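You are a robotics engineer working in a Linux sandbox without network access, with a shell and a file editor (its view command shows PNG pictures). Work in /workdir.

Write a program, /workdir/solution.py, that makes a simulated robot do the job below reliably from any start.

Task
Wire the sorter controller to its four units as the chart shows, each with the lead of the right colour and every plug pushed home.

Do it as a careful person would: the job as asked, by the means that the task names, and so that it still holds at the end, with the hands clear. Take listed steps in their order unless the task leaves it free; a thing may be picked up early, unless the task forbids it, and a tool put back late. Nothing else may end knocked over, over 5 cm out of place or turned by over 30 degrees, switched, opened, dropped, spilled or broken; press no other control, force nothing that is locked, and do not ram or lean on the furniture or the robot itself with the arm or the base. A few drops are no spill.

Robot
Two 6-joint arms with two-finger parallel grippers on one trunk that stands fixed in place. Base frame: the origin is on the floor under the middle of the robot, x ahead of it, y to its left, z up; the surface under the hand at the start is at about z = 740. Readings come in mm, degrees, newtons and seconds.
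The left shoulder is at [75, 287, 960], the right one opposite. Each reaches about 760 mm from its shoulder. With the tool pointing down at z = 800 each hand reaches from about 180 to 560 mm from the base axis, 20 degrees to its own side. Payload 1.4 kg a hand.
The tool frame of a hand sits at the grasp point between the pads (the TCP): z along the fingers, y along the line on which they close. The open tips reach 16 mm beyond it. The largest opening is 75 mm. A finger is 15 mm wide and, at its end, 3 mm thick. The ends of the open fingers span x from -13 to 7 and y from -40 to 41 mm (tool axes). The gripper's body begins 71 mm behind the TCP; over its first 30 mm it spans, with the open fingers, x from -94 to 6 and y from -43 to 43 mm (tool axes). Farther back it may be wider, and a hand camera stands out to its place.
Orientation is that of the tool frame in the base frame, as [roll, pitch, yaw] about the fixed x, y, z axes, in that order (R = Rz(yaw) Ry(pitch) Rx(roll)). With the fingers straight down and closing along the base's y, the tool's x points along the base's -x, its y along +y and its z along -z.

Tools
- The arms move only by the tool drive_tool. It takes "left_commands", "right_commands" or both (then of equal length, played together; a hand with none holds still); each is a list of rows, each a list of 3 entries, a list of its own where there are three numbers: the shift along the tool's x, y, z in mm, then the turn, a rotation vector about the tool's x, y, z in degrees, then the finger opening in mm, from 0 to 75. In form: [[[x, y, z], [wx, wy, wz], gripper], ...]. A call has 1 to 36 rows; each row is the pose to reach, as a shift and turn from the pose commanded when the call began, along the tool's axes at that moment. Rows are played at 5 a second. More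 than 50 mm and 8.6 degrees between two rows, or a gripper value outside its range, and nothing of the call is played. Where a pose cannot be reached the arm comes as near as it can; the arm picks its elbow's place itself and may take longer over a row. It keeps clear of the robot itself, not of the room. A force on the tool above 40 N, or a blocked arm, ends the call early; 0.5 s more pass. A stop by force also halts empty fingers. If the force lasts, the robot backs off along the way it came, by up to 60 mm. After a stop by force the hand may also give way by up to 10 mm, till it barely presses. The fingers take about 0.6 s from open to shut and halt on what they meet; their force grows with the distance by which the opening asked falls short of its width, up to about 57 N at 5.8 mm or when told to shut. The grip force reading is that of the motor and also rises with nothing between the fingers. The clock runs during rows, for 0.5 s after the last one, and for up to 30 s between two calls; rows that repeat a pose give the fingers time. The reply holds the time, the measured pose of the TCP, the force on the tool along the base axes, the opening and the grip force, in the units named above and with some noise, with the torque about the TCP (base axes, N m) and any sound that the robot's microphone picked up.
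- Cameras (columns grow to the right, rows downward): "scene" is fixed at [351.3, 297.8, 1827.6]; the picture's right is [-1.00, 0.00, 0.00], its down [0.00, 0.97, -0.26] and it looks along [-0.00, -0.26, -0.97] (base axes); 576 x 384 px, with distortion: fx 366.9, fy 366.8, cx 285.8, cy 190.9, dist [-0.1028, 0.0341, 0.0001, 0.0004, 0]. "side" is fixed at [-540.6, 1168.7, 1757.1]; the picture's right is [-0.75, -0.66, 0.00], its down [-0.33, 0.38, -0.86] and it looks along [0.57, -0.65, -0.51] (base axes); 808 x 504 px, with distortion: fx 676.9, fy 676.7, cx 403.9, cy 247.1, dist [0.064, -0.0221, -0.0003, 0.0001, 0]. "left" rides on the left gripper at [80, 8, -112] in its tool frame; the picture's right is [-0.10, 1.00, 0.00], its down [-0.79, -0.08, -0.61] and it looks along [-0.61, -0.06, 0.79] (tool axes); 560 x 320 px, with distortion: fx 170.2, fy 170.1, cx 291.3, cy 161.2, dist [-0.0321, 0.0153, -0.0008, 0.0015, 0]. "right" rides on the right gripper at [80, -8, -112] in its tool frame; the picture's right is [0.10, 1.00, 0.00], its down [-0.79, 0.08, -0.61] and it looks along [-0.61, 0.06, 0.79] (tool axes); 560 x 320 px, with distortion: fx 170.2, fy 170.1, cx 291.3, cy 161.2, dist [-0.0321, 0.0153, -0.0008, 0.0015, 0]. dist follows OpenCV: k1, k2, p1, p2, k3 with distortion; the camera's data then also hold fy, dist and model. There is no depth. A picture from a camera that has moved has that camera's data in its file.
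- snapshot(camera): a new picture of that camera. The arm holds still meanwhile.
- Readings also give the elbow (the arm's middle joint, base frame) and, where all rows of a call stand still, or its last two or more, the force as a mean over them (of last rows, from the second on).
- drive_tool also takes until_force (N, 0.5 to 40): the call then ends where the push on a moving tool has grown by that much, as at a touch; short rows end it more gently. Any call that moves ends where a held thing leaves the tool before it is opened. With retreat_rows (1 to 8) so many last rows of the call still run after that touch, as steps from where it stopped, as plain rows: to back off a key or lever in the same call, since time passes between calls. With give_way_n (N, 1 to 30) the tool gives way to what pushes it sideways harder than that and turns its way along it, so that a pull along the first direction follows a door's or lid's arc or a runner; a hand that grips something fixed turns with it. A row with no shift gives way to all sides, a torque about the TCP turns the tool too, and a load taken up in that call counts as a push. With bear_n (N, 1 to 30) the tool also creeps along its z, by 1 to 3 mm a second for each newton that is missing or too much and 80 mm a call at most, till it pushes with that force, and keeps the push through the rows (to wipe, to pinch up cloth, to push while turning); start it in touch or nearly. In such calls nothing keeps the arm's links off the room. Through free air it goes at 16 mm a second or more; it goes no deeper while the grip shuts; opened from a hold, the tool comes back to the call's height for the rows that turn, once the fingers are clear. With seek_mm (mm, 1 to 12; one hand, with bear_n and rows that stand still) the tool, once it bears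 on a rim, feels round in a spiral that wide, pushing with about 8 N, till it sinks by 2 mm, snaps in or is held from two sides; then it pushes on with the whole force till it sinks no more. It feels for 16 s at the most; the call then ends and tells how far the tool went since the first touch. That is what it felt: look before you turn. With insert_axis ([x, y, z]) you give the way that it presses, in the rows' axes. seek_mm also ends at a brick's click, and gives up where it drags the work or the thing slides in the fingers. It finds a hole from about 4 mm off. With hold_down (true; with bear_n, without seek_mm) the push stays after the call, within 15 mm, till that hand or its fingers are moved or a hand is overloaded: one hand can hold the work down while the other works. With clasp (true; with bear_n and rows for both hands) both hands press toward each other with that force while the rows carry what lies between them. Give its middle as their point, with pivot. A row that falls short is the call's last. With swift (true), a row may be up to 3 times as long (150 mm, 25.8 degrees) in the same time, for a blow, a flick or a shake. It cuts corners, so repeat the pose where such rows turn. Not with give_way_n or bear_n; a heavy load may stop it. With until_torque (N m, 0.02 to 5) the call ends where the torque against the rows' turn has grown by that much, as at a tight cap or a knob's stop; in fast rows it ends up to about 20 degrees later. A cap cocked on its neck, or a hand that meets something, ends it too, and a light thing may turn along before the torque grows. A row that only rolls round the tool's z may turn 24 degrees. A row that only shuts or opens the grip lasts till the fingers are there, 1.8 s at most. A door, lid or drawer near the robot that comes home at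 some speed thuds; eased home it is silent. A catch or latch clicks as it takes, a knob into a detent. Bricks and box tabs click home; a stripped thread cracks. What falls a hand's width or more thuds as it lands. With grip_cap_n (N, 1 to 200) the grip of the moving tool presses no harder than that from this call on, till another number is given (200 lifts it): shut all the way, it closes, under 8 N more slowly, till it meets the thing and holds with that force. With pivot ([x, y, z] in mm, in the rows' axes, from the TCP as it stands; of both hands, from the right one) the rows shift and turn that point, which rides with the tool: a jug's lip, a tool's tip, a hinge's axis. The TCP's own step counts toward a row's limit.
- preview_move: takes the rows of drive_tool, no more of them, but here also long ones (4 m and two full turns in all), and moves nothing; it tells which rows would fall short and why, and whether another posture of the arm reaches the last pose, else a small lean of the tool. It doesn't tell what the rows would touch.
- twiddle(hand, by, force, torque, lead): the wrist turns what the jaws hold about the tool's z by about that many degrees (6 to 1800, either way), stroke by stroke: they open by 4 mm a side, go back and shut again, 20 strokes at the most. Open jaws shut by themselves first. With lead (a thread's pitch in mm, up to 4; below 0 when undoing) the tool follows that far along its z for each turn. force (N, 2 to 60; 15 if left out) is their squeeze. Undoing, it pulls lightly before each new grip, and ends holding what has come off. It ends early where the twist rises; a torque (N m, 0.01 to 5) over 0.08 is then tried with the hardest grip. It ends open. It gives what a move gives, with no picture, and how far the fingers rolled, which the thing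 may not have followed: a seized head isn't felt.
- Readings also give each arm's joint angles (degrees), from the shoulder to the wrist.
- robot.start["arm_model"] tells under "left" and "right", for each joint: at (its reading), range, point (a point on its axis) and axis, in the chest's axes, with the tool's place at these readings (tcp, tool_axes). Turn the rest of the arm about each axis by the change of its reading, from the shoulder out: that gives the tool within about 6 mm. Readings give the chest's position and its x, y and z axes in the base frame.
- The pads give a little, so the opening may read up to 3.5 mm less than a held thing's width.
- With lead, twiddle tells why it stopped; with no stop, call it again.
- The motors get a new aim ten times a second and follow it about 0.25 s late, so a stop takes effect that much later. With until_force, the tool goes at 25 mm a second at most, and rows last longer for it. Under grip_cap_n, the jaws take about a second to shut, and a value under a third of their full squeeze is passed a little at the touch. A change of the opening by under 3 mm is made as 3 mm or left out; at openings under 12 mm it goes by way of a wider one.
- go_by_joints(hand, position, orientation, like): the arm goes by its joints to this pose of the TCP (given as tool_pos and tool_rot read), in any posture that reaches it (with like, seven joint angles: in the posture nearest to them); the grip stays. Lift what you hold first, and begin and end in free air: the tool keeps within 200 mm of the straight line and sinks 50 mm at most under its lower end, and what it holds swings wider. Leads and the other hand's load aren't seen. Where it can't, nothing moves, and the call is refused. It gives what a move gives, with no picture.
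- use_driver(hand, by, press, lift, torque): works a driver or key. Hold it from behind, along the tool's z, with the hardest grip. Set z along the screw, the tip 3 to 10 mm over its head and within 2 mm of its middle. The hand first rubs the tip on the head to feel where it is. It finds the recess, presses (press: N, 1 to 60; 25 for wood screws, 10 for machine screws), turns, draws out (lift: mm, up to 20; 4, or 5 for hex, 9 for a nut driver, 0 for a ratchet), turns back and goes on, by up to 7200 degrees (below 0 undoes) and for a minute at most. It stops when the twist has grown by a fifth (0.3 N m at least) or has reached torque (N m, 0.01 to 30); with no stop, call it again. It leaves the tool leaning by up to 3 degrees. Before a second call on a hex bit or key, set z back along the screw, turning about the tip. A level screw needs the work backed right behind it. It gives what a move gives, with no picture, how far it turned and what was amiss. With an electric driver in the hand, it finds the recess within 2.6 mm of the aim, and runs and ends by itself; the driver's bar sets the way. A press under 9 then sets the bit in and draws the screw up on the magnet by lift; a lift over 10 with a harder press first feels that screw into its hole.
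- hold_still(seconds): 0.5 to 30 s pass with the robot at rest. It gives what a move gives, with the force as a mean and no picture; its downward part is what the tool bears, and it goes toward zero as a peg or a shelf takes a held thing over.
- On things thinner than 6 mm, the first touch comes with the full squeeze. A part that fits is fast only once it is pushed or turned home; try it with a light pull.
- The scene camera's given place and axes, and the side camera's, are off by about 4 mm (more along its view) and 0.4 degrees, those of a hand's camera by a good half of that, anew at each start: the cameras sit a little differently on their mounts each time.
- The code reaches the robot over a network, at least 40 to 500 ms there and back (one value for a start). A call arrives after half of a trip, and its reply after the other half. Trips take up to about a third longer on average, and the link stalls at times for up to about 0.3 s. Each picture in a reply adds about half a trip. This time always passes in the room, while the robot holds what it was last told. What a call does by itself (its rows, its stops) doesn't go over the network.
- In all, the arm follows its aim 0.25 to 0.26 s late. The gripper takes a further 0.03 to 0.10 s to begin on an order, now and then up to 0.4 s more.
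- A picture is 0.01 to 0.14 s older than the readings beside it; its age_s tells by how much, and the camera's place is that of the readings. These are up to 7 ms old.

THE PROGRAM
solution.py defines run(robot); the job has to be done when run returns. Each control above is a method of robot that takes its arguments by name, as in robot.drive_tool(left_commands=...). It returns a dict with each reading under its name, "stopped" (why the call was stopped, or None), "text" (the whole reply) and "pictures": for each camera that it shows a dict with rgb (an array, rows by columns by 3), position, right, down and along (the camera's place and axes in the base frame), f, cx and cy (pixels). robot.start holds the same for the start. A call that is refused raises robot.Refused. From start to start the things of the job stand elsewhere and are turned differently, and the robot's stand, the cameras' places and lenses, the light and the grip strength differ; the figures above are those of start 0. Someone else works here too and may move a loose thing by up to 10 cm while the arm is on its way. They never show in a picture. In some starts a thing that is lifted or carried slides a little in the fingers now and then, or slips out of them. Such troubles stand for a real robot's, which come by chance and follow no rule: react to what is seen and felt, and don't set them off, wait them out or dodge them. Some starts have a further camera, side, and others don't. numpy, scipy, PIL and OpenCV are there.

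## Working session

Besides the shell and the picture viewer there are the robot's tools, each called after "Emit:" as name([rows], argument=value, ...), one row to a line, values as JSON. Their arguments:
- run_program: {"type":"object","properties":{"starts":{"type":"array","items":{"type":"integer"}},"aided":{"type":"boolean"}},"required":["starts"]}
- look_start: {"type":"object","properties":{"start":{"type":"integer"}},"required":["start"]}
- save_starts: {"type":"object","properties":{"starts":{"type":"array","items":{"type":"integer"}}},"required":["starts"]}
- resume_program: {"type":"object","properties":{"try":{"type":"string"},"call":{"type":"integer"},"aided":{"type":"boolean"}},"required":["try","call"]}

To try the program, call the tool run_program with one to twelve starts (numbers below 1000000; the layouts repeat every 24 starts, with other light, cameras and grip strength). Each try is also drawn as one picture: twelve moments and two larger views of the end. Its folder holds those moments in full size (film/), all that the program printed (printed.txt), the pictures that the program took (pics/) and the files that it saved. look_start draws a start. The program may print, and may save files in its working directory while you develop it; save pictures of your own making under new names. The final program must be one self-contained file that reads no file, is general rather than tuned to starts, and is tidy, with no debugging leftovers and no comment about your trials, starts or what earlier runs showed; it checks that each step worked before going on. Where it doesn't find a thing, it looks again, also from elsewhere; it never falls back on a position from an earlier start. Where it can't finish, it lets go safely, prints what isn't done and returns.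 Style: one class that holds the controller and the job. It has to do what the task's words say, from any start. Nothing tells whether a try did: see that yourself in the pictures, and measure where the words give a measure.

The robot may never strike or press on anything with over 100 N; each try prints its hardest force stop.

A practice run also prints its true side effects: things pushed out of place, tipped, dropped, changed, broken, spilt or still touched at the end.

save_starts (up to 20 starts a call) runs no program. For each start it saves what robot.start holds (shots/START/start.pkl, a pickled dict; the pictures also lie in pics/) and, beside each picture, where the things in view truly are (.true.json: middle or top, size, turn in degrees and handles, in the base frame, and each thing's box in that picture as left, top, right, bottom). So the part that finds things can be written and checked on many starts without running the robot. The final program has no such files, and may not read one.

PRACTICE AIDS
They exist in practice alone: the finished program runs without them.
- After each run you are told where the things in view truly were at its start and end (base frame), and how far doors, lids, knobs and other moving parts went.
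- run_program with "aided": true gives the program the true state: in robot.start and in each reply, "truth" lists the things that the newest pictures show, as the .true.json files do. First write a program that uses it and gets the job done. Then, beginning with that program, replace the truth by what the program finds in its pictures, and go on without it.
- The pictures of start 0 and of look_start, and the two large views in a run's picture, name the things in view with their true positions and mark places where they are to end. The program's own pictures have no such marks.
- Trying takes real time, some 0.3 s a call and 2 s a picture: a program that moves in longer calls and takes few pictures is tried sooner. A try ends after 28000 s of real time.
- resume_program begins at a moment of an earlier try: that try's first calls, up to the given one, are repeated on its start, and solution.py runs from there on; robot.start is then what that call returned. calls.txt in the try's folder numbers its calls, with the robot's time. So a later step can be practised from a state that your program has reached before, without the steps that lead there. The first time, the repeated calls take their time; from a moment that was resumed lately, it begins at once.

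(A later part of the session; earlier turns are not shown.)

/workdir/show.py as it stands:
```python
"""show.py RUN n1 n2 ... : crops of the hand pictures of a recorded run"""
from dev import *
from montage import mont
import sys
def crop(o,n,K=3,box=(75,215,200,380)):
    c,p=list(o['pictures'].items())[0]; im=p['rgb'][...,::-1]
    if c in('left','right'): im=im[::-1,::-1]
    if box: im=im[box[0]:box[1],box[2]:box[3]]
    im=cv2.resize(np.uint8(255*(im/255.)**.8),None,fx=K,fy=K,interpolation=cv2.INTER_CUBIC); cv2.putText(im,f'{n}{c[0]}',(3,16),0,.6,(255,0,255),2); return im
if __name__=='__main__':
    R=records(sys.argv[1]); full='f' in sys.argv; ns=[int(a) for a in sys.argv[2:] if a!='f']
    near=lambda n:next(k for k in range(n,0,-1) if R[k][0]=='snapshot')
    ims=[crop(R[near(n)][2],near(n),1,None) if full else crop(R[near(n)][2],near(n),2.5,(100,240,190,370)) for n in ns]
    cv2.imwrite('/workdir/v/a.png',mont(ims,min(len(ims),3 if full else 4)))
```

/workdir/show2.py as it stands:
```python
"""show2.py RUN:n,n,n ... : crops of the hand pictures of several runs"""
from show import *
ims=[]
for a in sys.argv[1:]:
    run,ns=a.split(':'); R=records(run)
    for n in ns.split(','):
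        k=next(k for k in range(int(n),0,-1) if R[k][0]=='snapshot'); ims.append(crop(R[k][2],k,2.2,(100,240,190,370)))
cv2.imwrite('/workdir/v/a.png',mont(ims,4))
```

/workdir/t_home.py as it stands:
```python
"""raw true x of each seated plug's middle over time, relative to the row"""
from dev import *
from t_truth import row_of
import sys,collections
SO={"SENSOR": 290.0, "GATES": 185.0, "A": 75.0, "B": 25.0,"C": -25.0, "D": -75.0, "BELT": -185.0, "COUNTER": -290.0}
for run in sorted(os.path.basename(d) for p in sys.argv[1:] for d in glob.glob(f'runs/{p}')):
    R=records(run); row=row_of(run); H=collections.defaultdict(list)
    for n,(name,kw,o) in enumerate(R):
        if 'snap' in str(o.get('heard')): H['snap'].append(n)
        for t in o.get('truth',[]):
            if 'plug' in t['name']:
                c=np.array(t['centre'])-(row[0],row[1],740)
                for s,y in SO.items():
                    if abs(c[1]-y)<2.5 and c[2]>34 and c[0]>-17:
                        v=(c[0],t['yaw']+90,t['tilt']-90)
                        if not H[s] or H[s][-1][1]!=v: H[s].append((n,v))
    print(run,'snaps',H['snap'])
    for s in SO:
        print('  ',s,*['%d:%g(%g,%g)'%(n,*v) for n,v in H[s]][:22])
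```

Emit:
run_program(starts=[51,53,65,68,47,45,42,34,26,28,46,39], aided=true)

```text
start 51: the program ran to its end; ended at 458 s after 244 calls; force stops 0; side effects: none; picture: runs/031_start51/film.png
truly, at the start (base frame, mm): yellow lead middle [304.0, 208.0, 743.0]; yellow plug middle [350.0, 418.0, 747.0], turned -78.0 degrees; yellow plug middle [433.0, 37.0, 747.0], turned -78.0 degrees; red lead middle [355.0, 263.0, 743.0]; red plug middle [424.0, 405.0, 747.0], turned -93.0 degrees; red plug middle [411.0, 115.0, 747.0], turned -93.0 degrees; white lead middle [248.0, -222.0, 707.0]; white plug middle [294.0, -14.0, 755.0], turned -67.0 degrees; white plug middle [346.0, -398.0, 749.0], turned -84.0 degrees; blue lead middle [317.0, -152.0, 743.0]; blue plug middle [417.0, -29.0, 747.0], turned -105.0 degrees; blue plug middle [341.0, -309.0, 747.0], turned -105.0 degrees
truly, at the end (base frame, mm): yellow lead middle [348.0, 163.0, 755.0]; yellow plug middle [476.0, 295.0, 778.0], turned -90.0 degrees; yellow plug middle [475.0, 30.0, 778.0], turned -90.0 degrees; red lead middle [393.0, 59.0, 766.0]; red plug middle [474.0, 190.0, 778.0], turned -90.0 degrees; red plug middle [474.0, -70.0, 778.0], turned -90.0 degrees; white lead middle [347.0, -49.0, 757.0]; white plug middle [474.0, 80.0, 778.0], turned -90.0 degrees; white plug middle [473.0, -180.0, 778.0], turned -90.0 degrees; blue lead middle [399.0, -152.0, 758.0]; blue plug middle [475.0, -20.0, 778.0], turned -90.0 degrees; blue plug middle [475.0, -285.0, 778.0], turned -90.0 degrees; bearing ball middle [397.0, -613.0, 761.0], turned -90.0 degrees; sorting cup middle [493.0, -535.0, 762.0], turned -90.0 degrees; bearing ball middle [439.0, -613.0, 761.0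], turned -90.0 degrees; bearing ball middle [397.0, -655.0, 761.0], turned -90.0 degrees
All eight plugs are home.

start 53: the program ran to its end; ended at 448 s after 265 calls; force stops 0; side effects: none; picture: runs/031_start53/film.png
truly, at the start (base frame, mm): yellow lead middle [457.0, 245.0, 743.0]; yellow plug middle [589.0, 415.0, 747.0], turned -103.0 degrees; yellow plug middle [498.0, 43.0, 747.0], turned -97.0 degrees; red lead middle [408.0, 224.0, 744.0]; red plug middle [416.0, 380.0, 747.0], turned -72.0 degrees; red plug middle [513.0, 101.0, 747.0], turned -76.0 degrees; white lead middle [314.0, -193.0, 727.0]; white plug middle [396.0, 2.0, 748.0], turned -87.0 degrees; white plug middle [400.0, -387.0, 747.0], turned -92.0 degrees; blue lead middle [519.0, -259.0, 743.0]; blue plug middle [602.0, -125.0, 747.0], turned -99.0 degrees; blue plug middle [564.0, -412.0, 747.0], turned -98.0 degrees
truly, at the end (base frame, mm): yellow lead middle [406.0, 182.0, 755.0]; yellow plug middle [525.0, 295.0, 778.0], turned -90.0 degrees; yellow plug middle [525.0, 30.0, 778.0], turned -90.0 degrees; red lead middle [444.0, 60.0, 764.0]; red plug middle [524.0, 190.0, 778.0], turned -90.0 degrees; red plug middle [524.0, -70.0, 778.0], turned -90.0 degrees; white lead middle [397.0, -49.0, 756.0]; white plug middle [524.0, 80.0, 778.0], turned -90.0 degrees; white plug middle [524.0, -180.0, 778.0], turned -90.0 degrees; blue lead middle [449.0, -152.0, 760.0]; blue plug middle [525.0, -20.0, 778.0], turned -90.0 degrees; blue plug middle [525.0, -285.0, 778.0], turned -90.0 degrees; bearing ball middle [447.0, -613.0, 761.0], turned -90.0 degrees; bearing ball middle [489.0, -613.0, 761.0], turned -90.0 degrees; bearing ball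 middle [447.0, -655.0, 761.0], turned -90.0 degrees; sorting cup middle [543.0, -535.0, 762.0], turned -90.0 degrees
All eight plugs are home.

start 65: the program ran to its end; ended at 431 s after 268 calls; force stops 0; side effects: none; picture: runs/031_start65/film.png
truly, at the start (base frame, mm): yellow lead middle [370.0, 317.0, 743.0]; yellow plug middle [473.0, 503.0, 747.0], turned -94.0 degrees; yellow plug middle [441.0, 114.0, 747.0], turned -95.0 degrees; red lead middle [320.0, 243.0, 744.0]; red plug middle [442.0, 336.0, 747.0], turned -122.0 degrees; red plug middle [316.0, 89.0, 747.0], turned -112.0 degrees; white lead middle [315.0, -31.0, 743.0]; white plug middle [409.0, 165.0, 747.0], turned -96.0 degrees; white plug middle [372.0, -223.0, 747.0], turned -96.0 degrees; blue lead middle [358.0, -180.0, 743.0]; blue plug middle [377.0, -17.0, 747.0], turned -71.0 degrees; blue plug middle [473.0, -291.0, 747.0], turned -71.0 degrees
truly, at the end (base frame, mm): yellow lead middle [349.0, 267.0, 755.0]; yellow plug middle [476.0, 395.0, 778.0], turned -90.0 degrees; yellow plug middle [475.0, 130.0, 778.0], turned -90.0 degrees; red lead middle [394.0, 159.0, 765.0]; red plug middle [474.0, 290.0, 778.0], turned -90.0 degrees; red plug middle [473.0, 30.0, 777.0], turned -89.0 degrees; white lead middle [360.0, 18.0, 756.0]; white plug middle [473.0, 180.0, 777.0], turned -90.0 degrees; white plug middle [474.0, -80.0, 778.0], turned -90.0 degrees; blue lead middle [394.0, -57.0, 764.0]; blue plug middle [475.0, 80.0, 778.0], turned -90.0 degrees; blue plug middle [475.0, -185.0, 778.0], turned -90.0 degrees; bearing ball middle [397.0, -513.0, 761.0], turned -90.0 degrees; bearing ball middle [397.0, -555.0, 761.0], turned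 -90.0 degrees; bearing ball middle [439.0, -513.0, 761.0], turned -90.0 degrees; bearing ball middle [439.0, -555.0, 761.0], turned -90.0 degrees
All eight plugs are home.

start 68: the program ran to its end; ended at 492 s after 261 calls; force stops 0; side effects: none; picture: runs/031_start68/film.png
truly, at the start (base frame, mm): yellow lead middle [335.0, 225.0, 743.0]; yellow plug middle [429.0, 418.0, 747.0], turned -91.0 degrees; yellow plug middle [419.0, 28.0, 747.0], turned -91.0 degrees; red lead middle [422.0, 160.0, 743.0]; red plug middle [455.0, 314.0, 747.0], turned -79.0 degrees; red plug middle [513.0, 30.0, 747.0], turned -79.0 degrees; white lead middle [362.0, -220.0, 743.0]; white plug middle [472.0, -37.0, 747.0], turned -97.0 degrees; white plug middle [426.0, -424.0, 747.0], turned -97.0 degrees; blue lead middle [374.0, -226.0, 743.0]; blue plug middle [438.0, -81.0, 747.0], turned -90.0 degrees; blue plug middle [440.0, -371.0, 747.0], turned -90.0 degrees
truly, at the end (base frame, mm): yellow lead middle [398.0, 170.0, 755.0]; yellow plug middle [526.0, 295.0, 778.0], turned -90.0 degrees; yellow plug middle [525.0, 30.0, 778.0], turned -90.0 degrees; red lead middle [444.0, 59.0, 764.0]; red plug middle [524.0, 190.0, 778.0], turned -90.0 degrees; red plug middle [523.0, -70.0, 778.0], turned -90.0 degrees; white lead middle [446.0, -74.0, 760.0]; white plug middle [524.0, 80.0, 778.0], turned -90.0 degrees; white plug middle [524.0, -180.0, 778.0], turned -90.0 degrees; blue lead middle [449.0, -152.0, 757.0]; blue plug middle [525.0, -20.0, 778.0], turned -90.0 degrees; blue plug middle [525.0, -285.0, 778.0], turned -90.0 degrees; bearing ball middle [447.0, -613.0, 761.0], turned -90.0 degrees; bearing ball middle [489.0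, -613.0, 761.0], turned -90.0 degrees; bearing ball middle [447.0, -655.0, 761.0], turned -90.0 degrees; sorting cup middle [543.0, -535.0, 762.0], turned -90.0 degrees
All eight plugs are home.

start 47: the program ran to its end; ended at 477 s after 269 calls; force stops 0; side effects: none; picture: runs/031_start47/film.png
truly, at the start (base frame, mm): yellow lead middle [347.0, 209.0, 743.0]; yellow plug middle [416.0, 411.0, 747.0], turned -84.0 degrees; yellow plug middle [455.0, 23.0, 747.0], turned -84.0 degrees; red lead middle [365.0, 206.0, 743.0]; red plug middle [387.0, 362.0, 747.0], turned -75.0 degrees; red plug middle [464.0, 82.0, 747.0], turned -75.0 degrees; white lead middle [320.0, -221.0, 743.0]; white plug middle [418.0, -31.0, 747.0], turned -93.0 degrees; white plug middle [396.0, -420.0, 747.0], turned -93.0 degrees; blue lead middle [432.0, -277.0, 743.0]; blue plug middle [445.0, -119.0, 747.0], turned -70.0 degrees; blue plug middle [542.0, -392.0, 747.0], turned -70.0 degrees
truly, at the end (base frame, mm): yellow lead middle [348.0, 165.0, 754.0]; yellow plug middle [475.0, 295.0, 778.0], turned -90.0 degrees; yellow plug middle [475.0, 30.0, 778.0], turned -90.0 degrees; red lead middle [395.0, 61.0, 764.0]; red plug middle [474.0, 190.0, 778.0], turned -90.0 degrees; red plug middle [474.0, -70.0, 778.0], turned -89.0 degrees; white lead middle [347.0, -50.0, 757.0]; white plug middle [474.0, 80.0, 778.0], turned -90.0 degrees; white plug middle [474.0, -180.0, 778.0], turned -90.0 degrees; blue lead middle [399.0, -152.0, 759.0]; blue plug middle [475.0, -20.0, 778.0], turned -90.0 degrees; blue plug middle [475.0, -285.0, 778.0], turned -90.0 degrees; bearing ball middle [397.0, -613.0, 761.0], turned -90.0 degrees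; sorting cup middle [493.0, -535.0, 762.0], turned -90.0 degrees; bearing ball middle [439.0, -613.0, 761.0], turned -90.0 degrees; bearing ball middle [397.0, -655.0, 761.0], turned -90.0 degrees
All eight plugs are home.

start 45: the program ran to its end; ended at 426 s after 223 calls; force stops 0; side effects: none; picture: runs/031_start45/film.png
truly, at the start (base frame, mm): yellow lead middle [402.0, 199.0, 743.0]; yellow plug middle [526.0, 373.0, 747.0], turned -101.0 degrees; yellow plug middle [453.0, -10.0, 747.0], turned -101.0 degrees; red lead middle [423.0, 202.0, 743.0]; red plug middle [525.0, 323.0, 747.0], turned -107.0 degrees; red plug middle [442.0, 45.0, 747.0], turned -107.0 degrees; white lead middle [338.0, -317.0, 742.0]; white plug middle [380.0, -107.0, 747.0], turned -77.0 degrees; white plug middle [466.0, -488.0, 747.0], turned -77.0 degrees; blue lead middle [444.0, -326.0, 743.0]; blue plug middle [477.0, -171.0, 747.0], turned -78.0 degrees; blue plug middle [537.0, -455.0, 747.0], turned -78.0 degrees
truly, at the end (base frame, mm): yellow lead middle [398.0, 111.0, 755.0]; yellow plug middle [526.0, 245.0, 778.0], turned -90.0 degrees; yellow plug middle [525.0, -21.0, 778.0], turned -90.0 degrees; red lead middle [443.0, 9.0, 765.0]; red plug middle [524.0, 140.0, 778.0], turned -90.0 degrees; red plug middle [524.0, -120.0, 778.0], turned -90.0 degrees; white lead middle [397.0, -100.0, 756.0]; white plug middle [524.0, 30.0, 778.0], turned -90.0 degrees; white plug middle [523.0, -230.0, 778.0], turned -90.0 degrees; blue lead middle [449.0, -203.0, 758.0]; blue plug middle [525.0, -70.0, 778.0], turned -90.0 degrees; blue plug middle [525.0, -335.0, 778.0], turned -90.0 degrees; bearing ball middle [447.0,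 -663.0, 761.0], turned -90.0 degrees; sorting cup middle [543.0, -585.0, 762.0], turned -90.0 degrees; bearing ball middle [489.0, -663.0, 761.0], turned -90.0 degrees; bearing ball middle [447.0, -705.0, 761.0], turned -90.0 degrees
All eight plugs are home.

start 42: the program ran to its end; ended at 451 s after 263 calls; force stops 0; side effects: none; picture: runs/031_start42/film.png
truly, at the start (base frame, mm): yellow lead middle [330.0, 200.0, 743.0]; yellow plug middle [456.0, 373.0, 747.0], turned -102.0 degrees; yellow plug middle [378.0, -9.0, 747.0], turned -102.0 degrees; red lead middle [370.0, 182.0, 743.0]; red plug middle [435.0, 327.0, 747.0], turned -91.0 degrees; red plug middle [431.0, 37.0, 747.0], turned -91.0 degrees; white lead middle [424.0, -271.0, 745.0]; white plug middle [446.0, -47.0, 747.0], turned -73.0 degrees; white plug middle [562.0, -419.0, 747.0], turned -73.0 degrees; blue lead middle [367.0, -303.0, 743.0]; blue plug middle [370.0, -145.0, 747.0], turned -67.0 degrees; blue plug middle [483.0, -412.0, 747.0], turned -67.0 degrees; scrap tray middle [558.0, 530.0, 755.0], turned -90.0 degrees; hand wheel middle [368.0, 735.0, 748.0], turned -90.0 degrees; wiring chart middle [695.0, -36.0, 873.0], turned -85.0 degrees
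truly, at the end (base frame, mm): yellow lead middle [350.0, 106.0, 756.0]; yellow plug middle [476.0, 245.0, 778.0], turned -90.0 degrees; yellow plug middle [475.0, -21.0, 778.0], turned -89.0 degrees; red lead middle [396.0, 11.0, 765.0]; red plug middle [474.0, 140.0, 777.0], turned -90.0 degrees; red plug middle [473.0, -120.0, 778.0], turned -90.0 degrees; white lead middle [349.0, -114.0, 755.0]; white plug middle [474.0, 30.0, 778.0], turned -91.0 degrees; white plug middle [473.0, -230.0, 777.0], turned -90.0 degrees; blue lead middle [395.0, -203.0, 769.0]; blue plug middle [475.0, -70.0, 778.0], turned -91.0 degrees; blue plug middle [475.0, -335.0, 778.0], turned -90.0 degrees; sorting cup middle [493.0, -585.0, 762.0], turned -90.0 degrees; bearing ball middle [397.0, -663.0, 761.0], turned -90.0 degrees; bearing ball middle [439.0, -663.0, 761.0], turned -90.0 degrees; scrap tray middle [558.0, 530.0, 755.0], turned -90.0 degrees
All eight plugs are home.

start 34: the program ran to its end; ended at 645 s after 377 calls; force stops 0; side effects: none; picture: runs/031_start34/film.png
truly, at the start (base frame, mm): yellow lead middle [331.0, 230.0, 744.0]; yellow plug middle [404.0, 431.0, 747.0], turned -85.0 degrees; yellow plug middle [435.0, 43.0, 747.0], turned -87.0 degrees; red lead middle [330.0, 236.0, 744.0]; red plug middle [407.0, 376.0, 747.0], turned -94.0 degrees; red plug middle [376.0, 84.0, 748.0], turned -97.0 degrees; white lead middle [399.0, -204.0, 743.0]; white plug middle [450.0, 4.0, 747.0], turned -80.0 degrees; white plug middle [520.0, -380.0, 747.0], turned -80.0 degrees; blue lead middle [369.0, -274.0, 744.0]; blue plug middle [436.0, -131.0, 747.0], turned -92.0 degrees; blue plug middle [431.0, -420.0, 747.0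], turned -91.0 degrees
truly, at the end (base frame, mm): yellow lead middle [380.0, 165.0, 760.0]; yellow plug middle [476.0, 295.0, 778.0], turned -91.0 degrees; yellow plug middle [475.0, 29.0, 778.0], turned -89.0 degrees; red lead middle [396.0, 62.0, 761.0]; red plug middle [474.0, 190.0, 778.0], turned -90.0 degrees; red plug middle [474.0, -70.0, 778.0], turned -90.0 degrees; white lead middle [356.0, -65.0, 762.0]; white plug middle [474.0, 80.0, 778.0], turned -90.0 degrees; white plug middle [473.0, -180.0, 778.0], turned -90.0 degrees; blue lead middle [403.0, -154.0, 761.0]; blue plug middle [475.0, -20.0, 778.0], turned -90.0 degrees; blue plug middle [475.0, -285.0, 778.0], turned -90.0 degrees; bearing ball middle [397.0, -613.0, 761.0], turned -90.0 degrees; sorting cup middle [493.0, -535.0, 762.0], turned -90.0 degrees; bearing ball middle [439.0, -613.0, 761.0], turned -90.0 degrees; bearing ball middle [397.0, -655.0, 761.0], turned -90.0 degrees
All eight plugs are home.

start 26: the program ran to its end; ended at 367 s after 227 calls; force stops 0; side effects: none; picture: runs/031_start26/film.png
truly, at the start (base frame, mm): yellow lead middle [332.0, 160.0, 743.0]; yellow plug middle [441.0, 344.0, 747.0], turned -96.0 degrees; yellow plug middle [400.0, -44.0, 747.0], turned -96.0 degrees; red lead middle [387.0, 143.0, 743.0]; red plug middle [447.0, 289.0, 747.0], turned -89.0 degrees; red plug middle [452.0, -1.0, 747.0], turned -89.0 degrees; white lead middle [304.0, -298.0, 713.0]; white plug middle [404.0, -121.0, 749.0], turned -97.0 degrees; white plug middle [355.0, -509.0, 752.0], turned -115.0 degrees; blue lead middle [394.0, -271.0, 743.0]; blue plug middle [498.0, -151.0, 747.0], turned -107.0 degrees; blue plug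 middle [413.0, -429.0, 747.0], turned -107.0 degrees
truly, at the end (base frame, mm): yellow lead middle [399.0, 58.0, 755.0]; yellow plug middle [526.0, 195.0, 778.0], turned -90.0 degrees; yellow plug middle [525.0, -70.0, 778.0], turned -89.0 degrees; red lead middle [443.0, -41.0, 766.0]; red plug middle [524.0, 90.0, 778.0], turned -90.0 degrees; red plug middle [523.0, -170.0, 778.0], turned -90.0 degrees; white lead middle [397.0, -150.0, 756.0]; white plug middle [524.0, -20.0, 778.0], turned -90.0 degrees; white plug middle [523.0, -280.0, 778.0], turned -90.0 degrees; blue lead middle [450.0, -252.0, 759.0]; blue plug middle [525.0, -120.0, 778.0], turned -91.0 degrees; blue plug middle [525.0, -385.0, 778.0], turned -90.0 degrees; hand wheel middle [418.0, 685.0, 748.0], turned -90.0 degrees; sorting cup middle [543.0, -635.0, 762.0], turned -90.0 degrees; bearing ball middle [447.0, -713.0, 761.0], turned -90.0 degrees; bearing ball middle [489.0, -713.0, 761.0], turned -90.0 degrees
All eight plugs are home.

start 28: the program ran to its end; ended at 447 s after 281 calls; force stops 0; side effects: none; picture: runs/031_start28/film.png
truly, at the start (base frame, mm): yellow lead middle [381.0, 174.0, 743.0]; yellow plug middle [494.0, 357.0, 747.0], turned -98.0 degrees; yellow plug middle [425.0, -31.0, 747.0], turned -98.0 degrees; red lead middle [331.0, 134.0, 744.0]; red plug middle [340.0, 292.0, 747.0], turned -70.0 degrees; red plug middle [437.0, 17.0, 747.0], turned -71.0 degrees; white lead middle [263.0, -258.0, 728.0]; white plug middle [379.0, -80.0, 747.0], turned -96.0 degrees; white plug middle [318.0, -466.0, 749.0], turned -104.0 degrees; blue lead middle [387.0, -294.0, 743.0]; blue plug middle [417.0, -138.0, 747.0],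 turned -77.0 degrees; blue plug middle [483.0, -420.0, 747.0], turned -77.0 degrees
truly, at the end (base frame, mm): yellow lead middle [357.0, 129.0, 756.0]; yellow plug middle [476.0, 245.0, 778.0], turned -90.0 degrees; yellow plug middle [475.0, -20.0, 778.0], turned -90.0 degrees; red lead middle [397.0, 10.0, 759.0]; red plug middle [474.0, 140.0, 778.0], turned -91.0 degrees; red plug middle [473.0, -120.0, 778.0], turned -90.0 degrees; white lead middle [347.0, -99.0, 755.0]; white plug middle [474.0, 30.0, 778.0], turned -90.0 degrees; white plug middle [473.0, -230.0, 778.0], turned -90.0 degrees; blue lead middle [399.0, -203.0, 757.0]; blue plug middle [475.0, -70.0, 778.0], turned -90.0 degrees; blue plug middle [475.0, -335.0, 778.0], turned -90.0 degrees; sorting cup middle [493.0, -585.0, 762.0], turned -90.0 degrees; bearing ball middle [397.0, -663.0, 761.0], turned -90.0 degrees; bearing ball middle [439.0, -663.0, 761.0], turned -90.0 degrees; bearing ball middle [397.0, -705.0, 761.0], turned -90.0 degrees
All eight plugs are home.

start 46: the program ran to its end; ended at 445 s after 297 calls; force stops 1, the hardest at 40 N; side effects: none; picture: runs/031_start46/film.png
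truly, at the start (base frame, mm): yellow lead middle [305.0, 229.0, 711.0]; yellow plug middle [392.0, 409.0, 750.0], turned -93.0 degrees; yellow plug middle [373.0, 22.0, 750.0], turned -111.0 degrees; red lead middle [485.0, 258.0, 743.0]; red plug middle [607.0, 359.0, 747.0], turned -117.0 degrees; red plug middle [476.0, 100.0, 747.0], turned -117.0 degrees; white lead middle [392.0, -253.0, 743.0]; white plug middle [423.0, -28.0, 747.0], turned -74.0 degrees; white plug middle [532.0, -402.0, 747.0], turned -74.0 degrees; blue lead middle [396.0, -225.0, 743.0]; blue plug middle [477.0, -88.0, 747.0], turned -96.0 degrees; blue plug middle [444.0, -376.0, 747.0], turned -96.0 degrees
truly, at the end (base frame, mm): yellow lead middle [399.0, 157.0, 755.0]; yellow plug middle [526.0, 295.0, 778.0], turned -90.0 degrees; yellow plug middle [525.0, 30.0, 778.0], turned -89.0 degrees; red lead middle [443.0, 61.0, 766.0]; red plug middle [524.0, 190.0, 778.0], turned -91.0 degrees; red plug middle [523.0, -70.0, 778.0], turned -90.0 degrees; white lead middle [399.0, -74.0, 758.0]; white plug middle [524.0, 80.0, 778.0], turned -90.0 degrees; white plug middle [523.0, -180.0, 778.0], turned -90.0 degrees; blue lead middle [449.0, -153.0, 758.0]; blue plug middle [525.0, -20.0, 778.0], turned -90.0 degrees; blue plug middle [525.0, -285.0, 778.0], turned -90.0 degrees; bearing ball middle [447.0, -613.0, 761.0], turned -90.0 degrees; bearing ball middle [489.0, -613.0, 761.0], turned -90.0 degrees; bearing ball middle [447.0, -655.0, 761.0], turned -90.0 degrees; sorting cup middle [543.0, -535.0, 762.0], turned -90.0 degrees
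All eight plugs are home.

start 39: the program ran to its end; ended at 439 s after 273 calls; force stops 1, the hardest at 40 N; side effects: none; picture: runs/031_start39/film.png
truly, at the start (base frame, mm): yellow lead middle [260.0, 245.0, 720.0]; yellow plug middle [369.0, 421.0, 747.0], turned -98.0 degrees; yellow plug middle [311.0, 32.0, 751.0], turned -113.0 degrees; red lead middle [336.0, 225.0, 743.0]; red plug middle [384.0, 376.0, 747.0], turned -84.0 degrees; red plug middle [414.0, 87.0, 747.0], turned -84.0 degrees; white lead middle [392.0, -161.0, 743.0]; white plug middle [457.0, 43.0, 747.0], turned -84.0 degrees; white plug middle [500.0, -345.0, 747.0], turned -84.0 degrees; blue lead middle [312.0, -173.0, 743.0]; blue plug middle [400.0, -41.0, 747.0], turned -100.0 degrees; blue plug middle [351.0, -327.0, 747.0], turned -100.0 degrees
truly, at the end (base frame, mm): yellow lead middle [348.0, 164.0, 756.0]; yellow plug middle [476.0, 295.0, 778.0], turned -90.0 degrees; yellow plug middle [475.0, 30.0, 778.0], turned -90.0 degrees; red lead middle [393.0, 59.0, 768.0]; red plug middle [474.0, 190.0, 778.0], turned -90.0 degrees; red plug middle [474.0, -70.0, 778.0], turned -90.0 degrees; white lead middle [347.0, -51.0, 754.0]; white plug middle [474.0, 80.0, 778.0], turned -90.0 degrees; white plug middle [473.0, -180.0, 778.0], turned -90.0 degrees; blue lead middle [399.0, -153.0, 758.0]; blue plug middle [475.0, -20.0, 778.0], turned -90.0 degrees; blue plug middle [474.0, -285.0, 778.0], turned -90.0 degrees; bearing ball middle [397.0, -613.0, 761.0], turned -90.0 degrees; sorting cup middle [493.0, -535.0, 762.0], turned -90.0 degrees; bearing ball middle [439.0, -613.0, 761.0], turned -90.0 degrees; bearing ball middle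 [397.0, -655.0, 761.0], turned -90.0 degrees
All eight plugs are home.
```

```bash
cd /workdir; python3 sm.py '031*'; python3 t_home.py '031*' | tail -15
```

```text
031_start26 
 13 shift BELT: r[38,0,34,0,0] w15.1 put[-28,-415 31C ok, 54B ok, 77D ok, 100A ok, 
 123 COUNTER: r w15.1 pitch-9 f p22! 150BELT ok, 174GATES ok, 198SENSOR ok, 
END 367.3 [] Counter() Counter({'BELT': 1, 'C': 0, 'B': 0, 'D': 0, 'A': 0, 'COUNTER': 0, 'GATES': 0, 'SENSOR': 0})
031_start28 
 13 shift BELT: r[22,0,34,0,0] w15.0 put[-28,-430 29B[38,1,30,0,0] ok, 53C ok, 
 77 D: no haul [0.3 
 79 D: 
 79 unplug B: w14.7 HEARD(pop) p-14! put[-28,120 seatB,1.7,0.20,-1.00 96D ok, 
 119 B: r[38,1,34,0,-12] SWEEP- w14.8 f p22 p27! 150A ok, 178SENSOR ok, 202COUNTER ok, 226BELT ok, 252GATESX ok, 
END 446.6 [] Counter({'D': 1}) Counter({'BELT': 1, 'B': 0, 'C': 0, 'D': 0, 'A': 0, 'SENSOR': 0, 'COUNTER': 0, 'GATES': 0})
031_start34 16A ok, 42BX ok, 69CX ok, 
 92 D: l[38,1,34,0,-12]X w14.9 f f f f f f f f f f put[-28,-75 HEARD(pop) seatA,3.3,0.19,-1.00 
 143 A: l 149A ok, 
 173 D: r[38,1,30,0,0]X SWEEP- w15.2 f f f p22! 205BELT ok, 230COUNTER ok, 255GATES ok, 
 286 SENSOR: haul left 3 pinch0.0 pinch0.0 pinch0.0 
 302 SENSOR: haul left 3 pinch0.0 pinch0.0 pinch0.0 
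 318 SENSOR: haul left 3 pinch0.0 pinch0.0 pinch0.0 
 334 SENSOR: haul left 3 pinch3.6 347SENSOR ok, 
END 645.3 [] Counter({'SENSOR': 4, 'D': 1, 'A': 1}) Counter({'A': 0, 'B': 0, 'C': 0, 'D': 0, 'BELT': 0, 'COUNTER': 0, 'GATES': 0, 'SENSOR': 0})
031_start39 
 14 shift B: l[12,0,34,0,0] w15.0 put[-28,135 
 33 shift BELT: r[38,1,30,0,12] w14.7 put[-28,-360 51C ok, 74D ok, 98A ok, 121B ok, 149COUNTER[38,0,34,0,0] ok, 174GATES[38,0,34,0,0] ok, 
 198 SENSOR: l[38,0,34,0,0] STOP(stopped in row 7 (left hand)) w15.0 f f f p22 p27 
 228 push again SENSOR: w15.0 p22 p27! 244BELT ok, 
END 439.4 [] Counter() Counter({'B': 1, 'BELT': 1, 'C': 0, 'D': 0, 'A': 0, 'COUNTER': 0, 'GATES': 0, 'SENSOR': 0})
031_start42 
 13 shift BELT: r w15.1 put[-28,-420 
 29 shift A: r w14.9 put[-28,140 45C[38,0,34,0,0]X ok, 69BX ok, 96DX ok, 120A ok, 143GATES ok, 
 166 SENSOR: l SWEEP w15.1 f p22 p27! 
 196 BELT: r[38,1,26,-2,0] w14.9 f p22! seatBELT,1.3,0.86,1.00 
 217 push again BELT: w14.9 p22 233COUNTER ok, 
END 451.4 [] Counter() Counter({'BELT': 1, 'A': 1, 'C': 0, 'B': 0, 'D': 0, 'GATES': 0, 'SENSOR': 0, 'COUNTER': 0})
031_start45 15CX ok, 39BX ok, 
 63 D: rX SWEEP w14.7 f p22! 94A ok, 117COUNTER[38,1,30,0,0] ok, 142BELT ok, 166GATES ok, 194SENSOR ok, 
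END 425.8 [] Counter() Counter({'C': 0, 'B': 0, 'D': 0, 'A': 0, 'COUNTER': 0, 'BELT': 0, 'GATES': 0, 'SENSOR': 0})
031_start46 
 14 shift GATES: l[38,1,34,0,-12] w15.0 put[-28,350 36B ok, 64C ok, 88DX ok, 130SENSOR ok, 156A ok, 179GATES ok, 
 203 COUNTER: r STOP(stopped in row 2 (right hand) w15.3 pitch-12 put[-28,-290 229BELT ok, 
 254 COUNTER: r w15.3 f p22 p27 seatCOUNTER,5.2,0.92,0.00 
 277 push again COUNTER: w15.3 p22! 
END 444.8 [] Counter({'COUNTER': 1}) Counter({'GATES': 1, 'B': 0, 'C': 0, 'D': 0, 'SENSOR': 0, 'A': 0, 'COUNTER': 0, 'BELT': 0})
031_start47 15B ok, 41D[38,1,26,2,0] ok, 
 70 A: lX SWEEP w15.0 pitch11 f f f f f f f f p22 f f p22 put[-28,75 114C ok, 
 138 A: l w15.0 pitch-6 f p22! 161GATES[38,0,34,0,0] ok, 186SENSOR ok, 212COUNTER ok, 240BELT ok, 
END 477.1 [] Counter({'A': 1}) Counter({'B': 0, 'D': 0, 'A': 0, 'C': 0, 'GATES': 0, 'SENSOR': 0, 'COUNTER': 0, 'BELT': 0})
031_start51 
 13 A: r[12,0,34,0,0] w15.2 put[-28,-120 29C ok, 56B ok, 80D ok, 105A[38,1,26,-2,0] ok, 
 133 COUNTER: r[38,0,30,0,0] w14.8 f p22 f f p22 p27! 162BELT ok, 188GATES ok, 213SENSOR[38,0,34,0,0] ok, 
END 457.7 [] Counter() Counter({'A': 0, 'C': 0, 'B': 0, 'D': 0, 'COUNTER': 0, 'BELT': 0, 'GATES': 0, 'SENSOR': 0})
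031_start53 
 13 C: haul right 22 pinch0.0 pinch0.0 pinch0.0 
 29 C: haul right 16 pinch3.2 42B ok, 67D ok, 
 93 SENSOR: l[38,1,34,0,-12] w14.8 pitch-7 f f p22 p27 
 120 push again SENSOR: w15.2 p22 p27! 135A ok, 159C ok, 183GATESX ok, 211COUNTER ok, 
 236 BELT: r w15.2 f p22! seatSENSOR,3.1,0.50,1.00 
END 448.0 [] Counter({'C': 1}) Counter({'C': 0, 'B': 0, 'D': 0, 'SENSOR': 0, 'A': 0, 'GATES': 0, 'COUNTER': 0, 'BELT': 0})
031_start65 
 14 D: l[12,0,34,0,0] w14.8 put[-28,-70 
 30 A: l w15.1 pitch-4 f p22 p27! 
 54 B: l w14.8 pitch-10 f f p22 p27 seatB,7.6,0.79,1.00 
 77 push again B: w14.8 p22 p27 p31 seatB,5.9,0.82,1.00 
 91 push again B: w15.1 p22 p27! 106D ok, 129C ok, 157SENSOR ok, 181GATES ok, 214BELT ok, 238COUNTER ok, 
END 431.4 [] Counter() Counter({'D': 0, 'A': 0, 'B': 0, 'C': 0, 'SENSOR': 0, 'GATES': 0, 'BELT': 0, 'COUNTER': 0})
031_start68 
 17 shift D: r w14.9 put[-28,120 34B ok, 59A ok, 82CX ok, 109DX ok, 
 133 COUNTER: r[38,1,30,0,0] w14.9 f p22 f p22 f p22 p27! 161BELT ok, 188GATES ok, 
 213 SENSOR: l w14.9 f f f p22 p27 
 241 push again SENSOR: w15.1 p22! 
END 491.7 [] Counter() Counter({'D': 1, 'B': 0, 'A': 0, 'C': 0, 'COUNTER': 0, 'BELT': 0, 'GATES': 0, 'SENSOR': 0})
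   A 46:-13(-2,4) 47:-10(-1,3) 49:-10(0,4) 64:-10(0,3)
   B 71:-15(-1,9) 74:-15(-1,5) 83:-15(3,6) 84:-14(2,6) 85:-14(1,6) 88:-14(1,3) 97:-14(2,3) 98:-12(1,3) 99:-7(0,2) 101:-8(0,2) 118:-8(0,1)
   C 149:-12(-1,2) 150:-7(-1,1) 152:-8(0,1)
   D 122:-10(1,2)
   BELT 231:-9(0,0)
   COUNTER 254:-12(1,0) 255:-8(0,-1) 256:-8(1,-1) 257:-8(0,-1)
031_start68 snaps [52, 75, 102, 125, 154, 178, 206, 248]
   SENSOR 235:-12(-1,1) 236:-12(-1,0) 237:-12(-1,-1) 238:-12(-1,0) 247:-12(0,0) 248:-7(0,0)
   GATES 206:-9(0,1)
   A 75:-9(0,1) 76:-9(0,0) 143:-9(0,1) 171:-9(0,0)
   B 52:-8(0,1)
   C 102:-8(1,2) 103:-8(0,2) 145:-8(0,1)
   D 125:-10(0,2)
   BELT 177:-14(0,0) 178:-9(0,-1)
   COUNTER 153:-12(0,2) 154:-8(0,2)
```

```bash
cd /workdir && awk '$1>=280 && $1<=347' runs/031_start34/log.txt | cut -c1-170; python3 show2.py 031_start34:286,289,291,298,305,307,314,323,330,337,339,342
```

```text
282    seat GATES -0.3 0.90 1.00 row 0.78
284 view left [-156.8 341.2 113.1] 0.78 y*2.0(5,343,64,0)
286 view left [-77.8 346.1 112.7] 0.83 y*2.1(5,342,52,0)
286 == connect SENSOR 480.0
286 haul left 3 [-25.5 288.2 78.4 1.0] 0 25 -14
293    pinch 0.0 [-29.5 289.3 -1.6] [-1.6, 0.9, 5.7]
295    pinch 0.0 [-24.1 287.1 -1.7] [-4.9, 0.6, 7.3]
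297    pinch 0.0 [-21.6 288.0 -1.7] [-2.6, -0.9, 7.8]
298    pinched {'white': 0.0, 'yellow': 0.0, 'blue': 0.0, 'red': 0.0}
302 view left [-78.8 343.5 113.6] 0.82 y*2.2(7,344,47,0)
302 == connect SENSOR 510.7
302 haul left 3 [-27.6 292.9 73.7 1.0] 0 25 -14
309    pinch 0.0 [-30.9 294.4 -1.4] [-1.5, 0.3, 6.4]
311    pinch 0.0 [-22.9 292.5 -1.5] [-3.9, 0.2, 6.2]
313    pinch 0.0 [-20.4 293.2 -1.5] [-3.9, 0.2, 8.1]
314    pinched {'white': 0.0, 'yellow': 0.0, 'blue': 0.0, 'red': 0.0}
318 view left [-77.5 345.0 114.4] 0.83 y*2.1(9,344,41,0)
318 == connect SENSOR 541.3
318 haul left 3 [-29.0 295.3 73.8 1.0] 0 25 -14
325    pinch 0.0 [-33.3 297.3 -1.3] [-2.9, 1.0, 5.5]
327    pinch 0.0 [-22.6 293.8 -1.0] [-2.6, -0.1, 5.3]
329    pinch 0.0 [-21.5 295.1 -1.2] [-1.7, 0.1, 6.5]
330    pinched {'white': 0.0, 'yellow': 0.0, 'blue': 0.0, 'red': 0.0}
334 view left [-75.6 343.4 113.6] 0.84 y*2.1(9,343,34,0)
334 == connect SENSOR 572.0
334 haul left 3 [-37.9 302.4 64.0 1.0] 0 40 0
341    pinch 3.6 [-33.7 301.0 -0.9] [-1.1, -0.1, 3.0]
342    pinched {'white': 0.0, 'yellow': 0.61, 'blue': 0.0, 'red': 0.0}
347 view left [-131.1 344.5 114.4] 0.81 y*2.1(-24,380,10,0)
347 == connect SENSOR 594.5
347 pick {'hand': 'left', 'tilt': 38, 'slant': 1, 'opening': 34, 'aside': 0, 'roll': 0, 'crossed': np.False_} 0.00
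```

View /workdir/v/a.png

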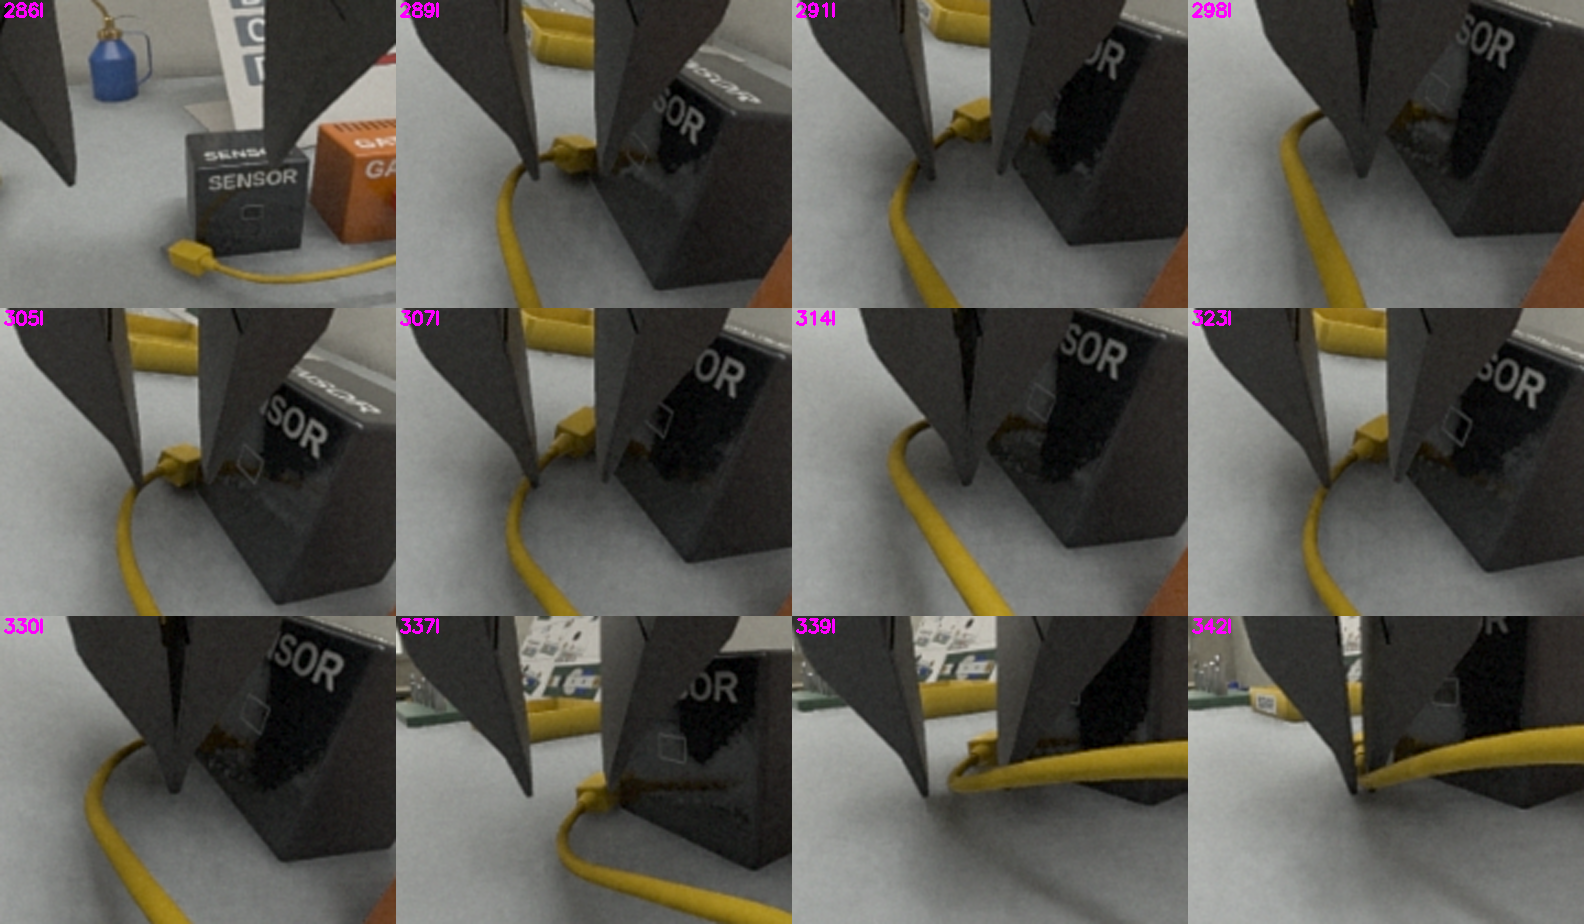

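```bash
cd /workdir && awk '$1>=11 && $1<=42' runs/031_start53/log.txt | cut -c1-150; awk '$1>=92 && $1<=143' runs/031_start34/log.txt | cut -c1-150;  python3 show2.py 031_start53:16,18,25,34 031_start34:97,99,101,104 031_start47:75,80,83,87
```

```text
11 view right [-172.8 -364.0 108.0] 0.97 w*1.9(-123,-392,-1,0) w1.8(-126,-1,0,0) y2.1(-26,39,-2,0) y1.6(61,410,-7,0) b1.7(74,-131,-6,0) b1.7(36,-417,-
13 view right [-45.0 -128.4 115.2] 0.94 w1.9(-123,-392,-1,0) w1.8(-126,-1,0,0) y*2.1(-27,38,-4,0) y1.6(61,410,-7,0) b*1.9(74,-131,-7,-1) b1.7(36,-417,
13 == connect C 24.4
13 haul right 22 [-14.8 -236.7 83.9 1.0] 0 25 -26
20    pinch 0.0 [-9.7 -236.0 -0.6] [-0.7, 0.1, 1.9]
22    pinch 0.0 [-10.3 -236.2 -3.1] [-0.6, -0.6, 3.5]
24    pinch 0.0 [-7.6 -236.2 -3.2] [-0.1, -0.1, 2.5]
25    pinched {'white': 0.0, 'yellow': 0.0, 'blue': 0.0, 'red': 0.0}
29 view right [-43.3 -134.2 114.7] 0.93 w1.9(-123,-392,-1,0) w1.8(-126,-1,0,0) y*2.1(-27,38,-3,0) y1.6(61,410,-7,0) b*1.7(74,-130,-6,0) b1.7(36,-417,-
29 == connect C 57.4
29 haul right 16 [-16.2 -200.2 83.1 1.0] 0 25 -26
36    pinch 3.2 [-11.9 -198.4 0.3] [-0.7, 0.0, 1.5]
37    pinched {'white': 0.0, 'yellow': 0.0, 'blue': 0.12, 'red': 0.0}
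42 view right [-112.2 35.8 111.9] 0.95 w1.9(-123,-392,-1,0) w1.8(-126,-1,0,0) y*2.2(-26,38,-4,0) y1.6(61,410,-7,0) b*2.1(-27,-200,-32,0) b1.7(36,-417,
42 == connect B 80.9
42 pick {'hand': 'right', 'tilt': 38, 'slant': 1, 'opening': 34, 'aside': 0, 'roll': 0, 'crossed': np.False_} 0.00
92 view right [-139.7 65.2 112.8] 0.90 w1.8(-6,-327,-19,0) y2.2(-71,425,3,0) b2.0(-45,-426,-4,0) r*1.9(-46,65,-14,0) r2.1(-67,370,-3,0)
92 == connect D 141.1
92 pick {'hand': 'left', 'tilt': 38, 'slant': 1, 'opening': 34, 'aside': 0, 'roll': -12, 'crossed': np.True_} 0.32
97    follow 0.89 [-47.0 65.2 6.9][-8.2 -1.1 -0.5]0.58 [-47.4 65.3 7.0][-7.9 -1.2 -0.7]0.58 1.78
99    follow 0.89 [-45.8 64.8 7.1][-8.5 -2.1 -0.0]0.67 [-46.1 65.0 7.2][-8.0 -2.2 -0.0]0.69 1.88
101    miss [2.1 -0.5 4.2] [-1.3, 0.0, 0.9]
103    miss [1.8 0.0 4.0] [0.2, -1.0, -0.7]
105    miss [2.1 -0.5 4.9] [0.3, -1.5, -0.6]
106    shut 14.9 56.6
107    grip [0.4 0.0 1.5] [-0.3 -0.2 0.1] 0.78 tip [-23.0 1.3 -3.9] row 0.86
107    suits [9.1 33.9 39.2]
109    grip [0.2 0.0 -0.5] [-0.0 -1.0 0.1] 0.60 tip [-23.2 1.0 -3.8] row 0.84
109    suits [10.3 33.9 40.7]
112    trim [-12.0 24.4 -11.6]
113    feel 0 [-17.2 36.9 -13.2] [-15.8 40.2 -6.3]
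114    feel 2.5 [-15.8 40.2 -6.3] [-16.2 37.2 -8.6]
115    feel -2.5 [-16.2 37.2 -8.6] [-14.9 39.5 -8.5]
116    feel 5 [-14.9 39.5 -8.5] [-16.5 37.1 -6.8]
117    feel -5 [-16.5 37.1 -6.8] [-14.5 39.5 -9.9]
119    grip [0.1 -0.0 -0.5] [-0.1 -1.0 0.0] 0.82 tip [-23.2 0.9 -3.8] row 0.83
119    suits [11.2 34.0 41.7]
122    trim [-7.6 22.8 -8.7]
123    feel 0 [-16.5 35.9 -13.0] [-14.4 39.3 -6.0]
124    feel 2.5 [-14.4 39.3 -6.0] [-15.4 36.7 -8.5]
125    feel -2.5 [-15.4 36.7 -8.5] [-13.7 39.4 -8.1]
126    feel 5 [-13.7 39.4 -8.1] [-15.3 36.6 -6.3]
127    feel -5 [-15.3 36.6 -6.3] [-13.7 39.2 -9.2]
128 put down [-28.0 -75.0 8.0] 40
132    heard pop
137    seat A 3.3 0.19 -1.00 row 0.86
137    seat B 0.3 0.90 1.00 row 0.86
137    seat C 0.8 0.86 1.00 row 0.86
143 view left [-121.1 103.5 112.5] 0.95 w2.1(-35,-211,37,0) w*1.6(-34,101,5,0) y*2.0(-71,373,26,0) b2.0(-45,-426,-4,0) r*2.1(-35,-74,-22,0) r2.1(-67,3
143 == connect A 263.7
143 pick {'hand': 'left', 'tilt': 38, 'slant': 1, 'opening': 34, 'aside': 0, 'roll': 0, 'crossed': np.False_} 0.00
```

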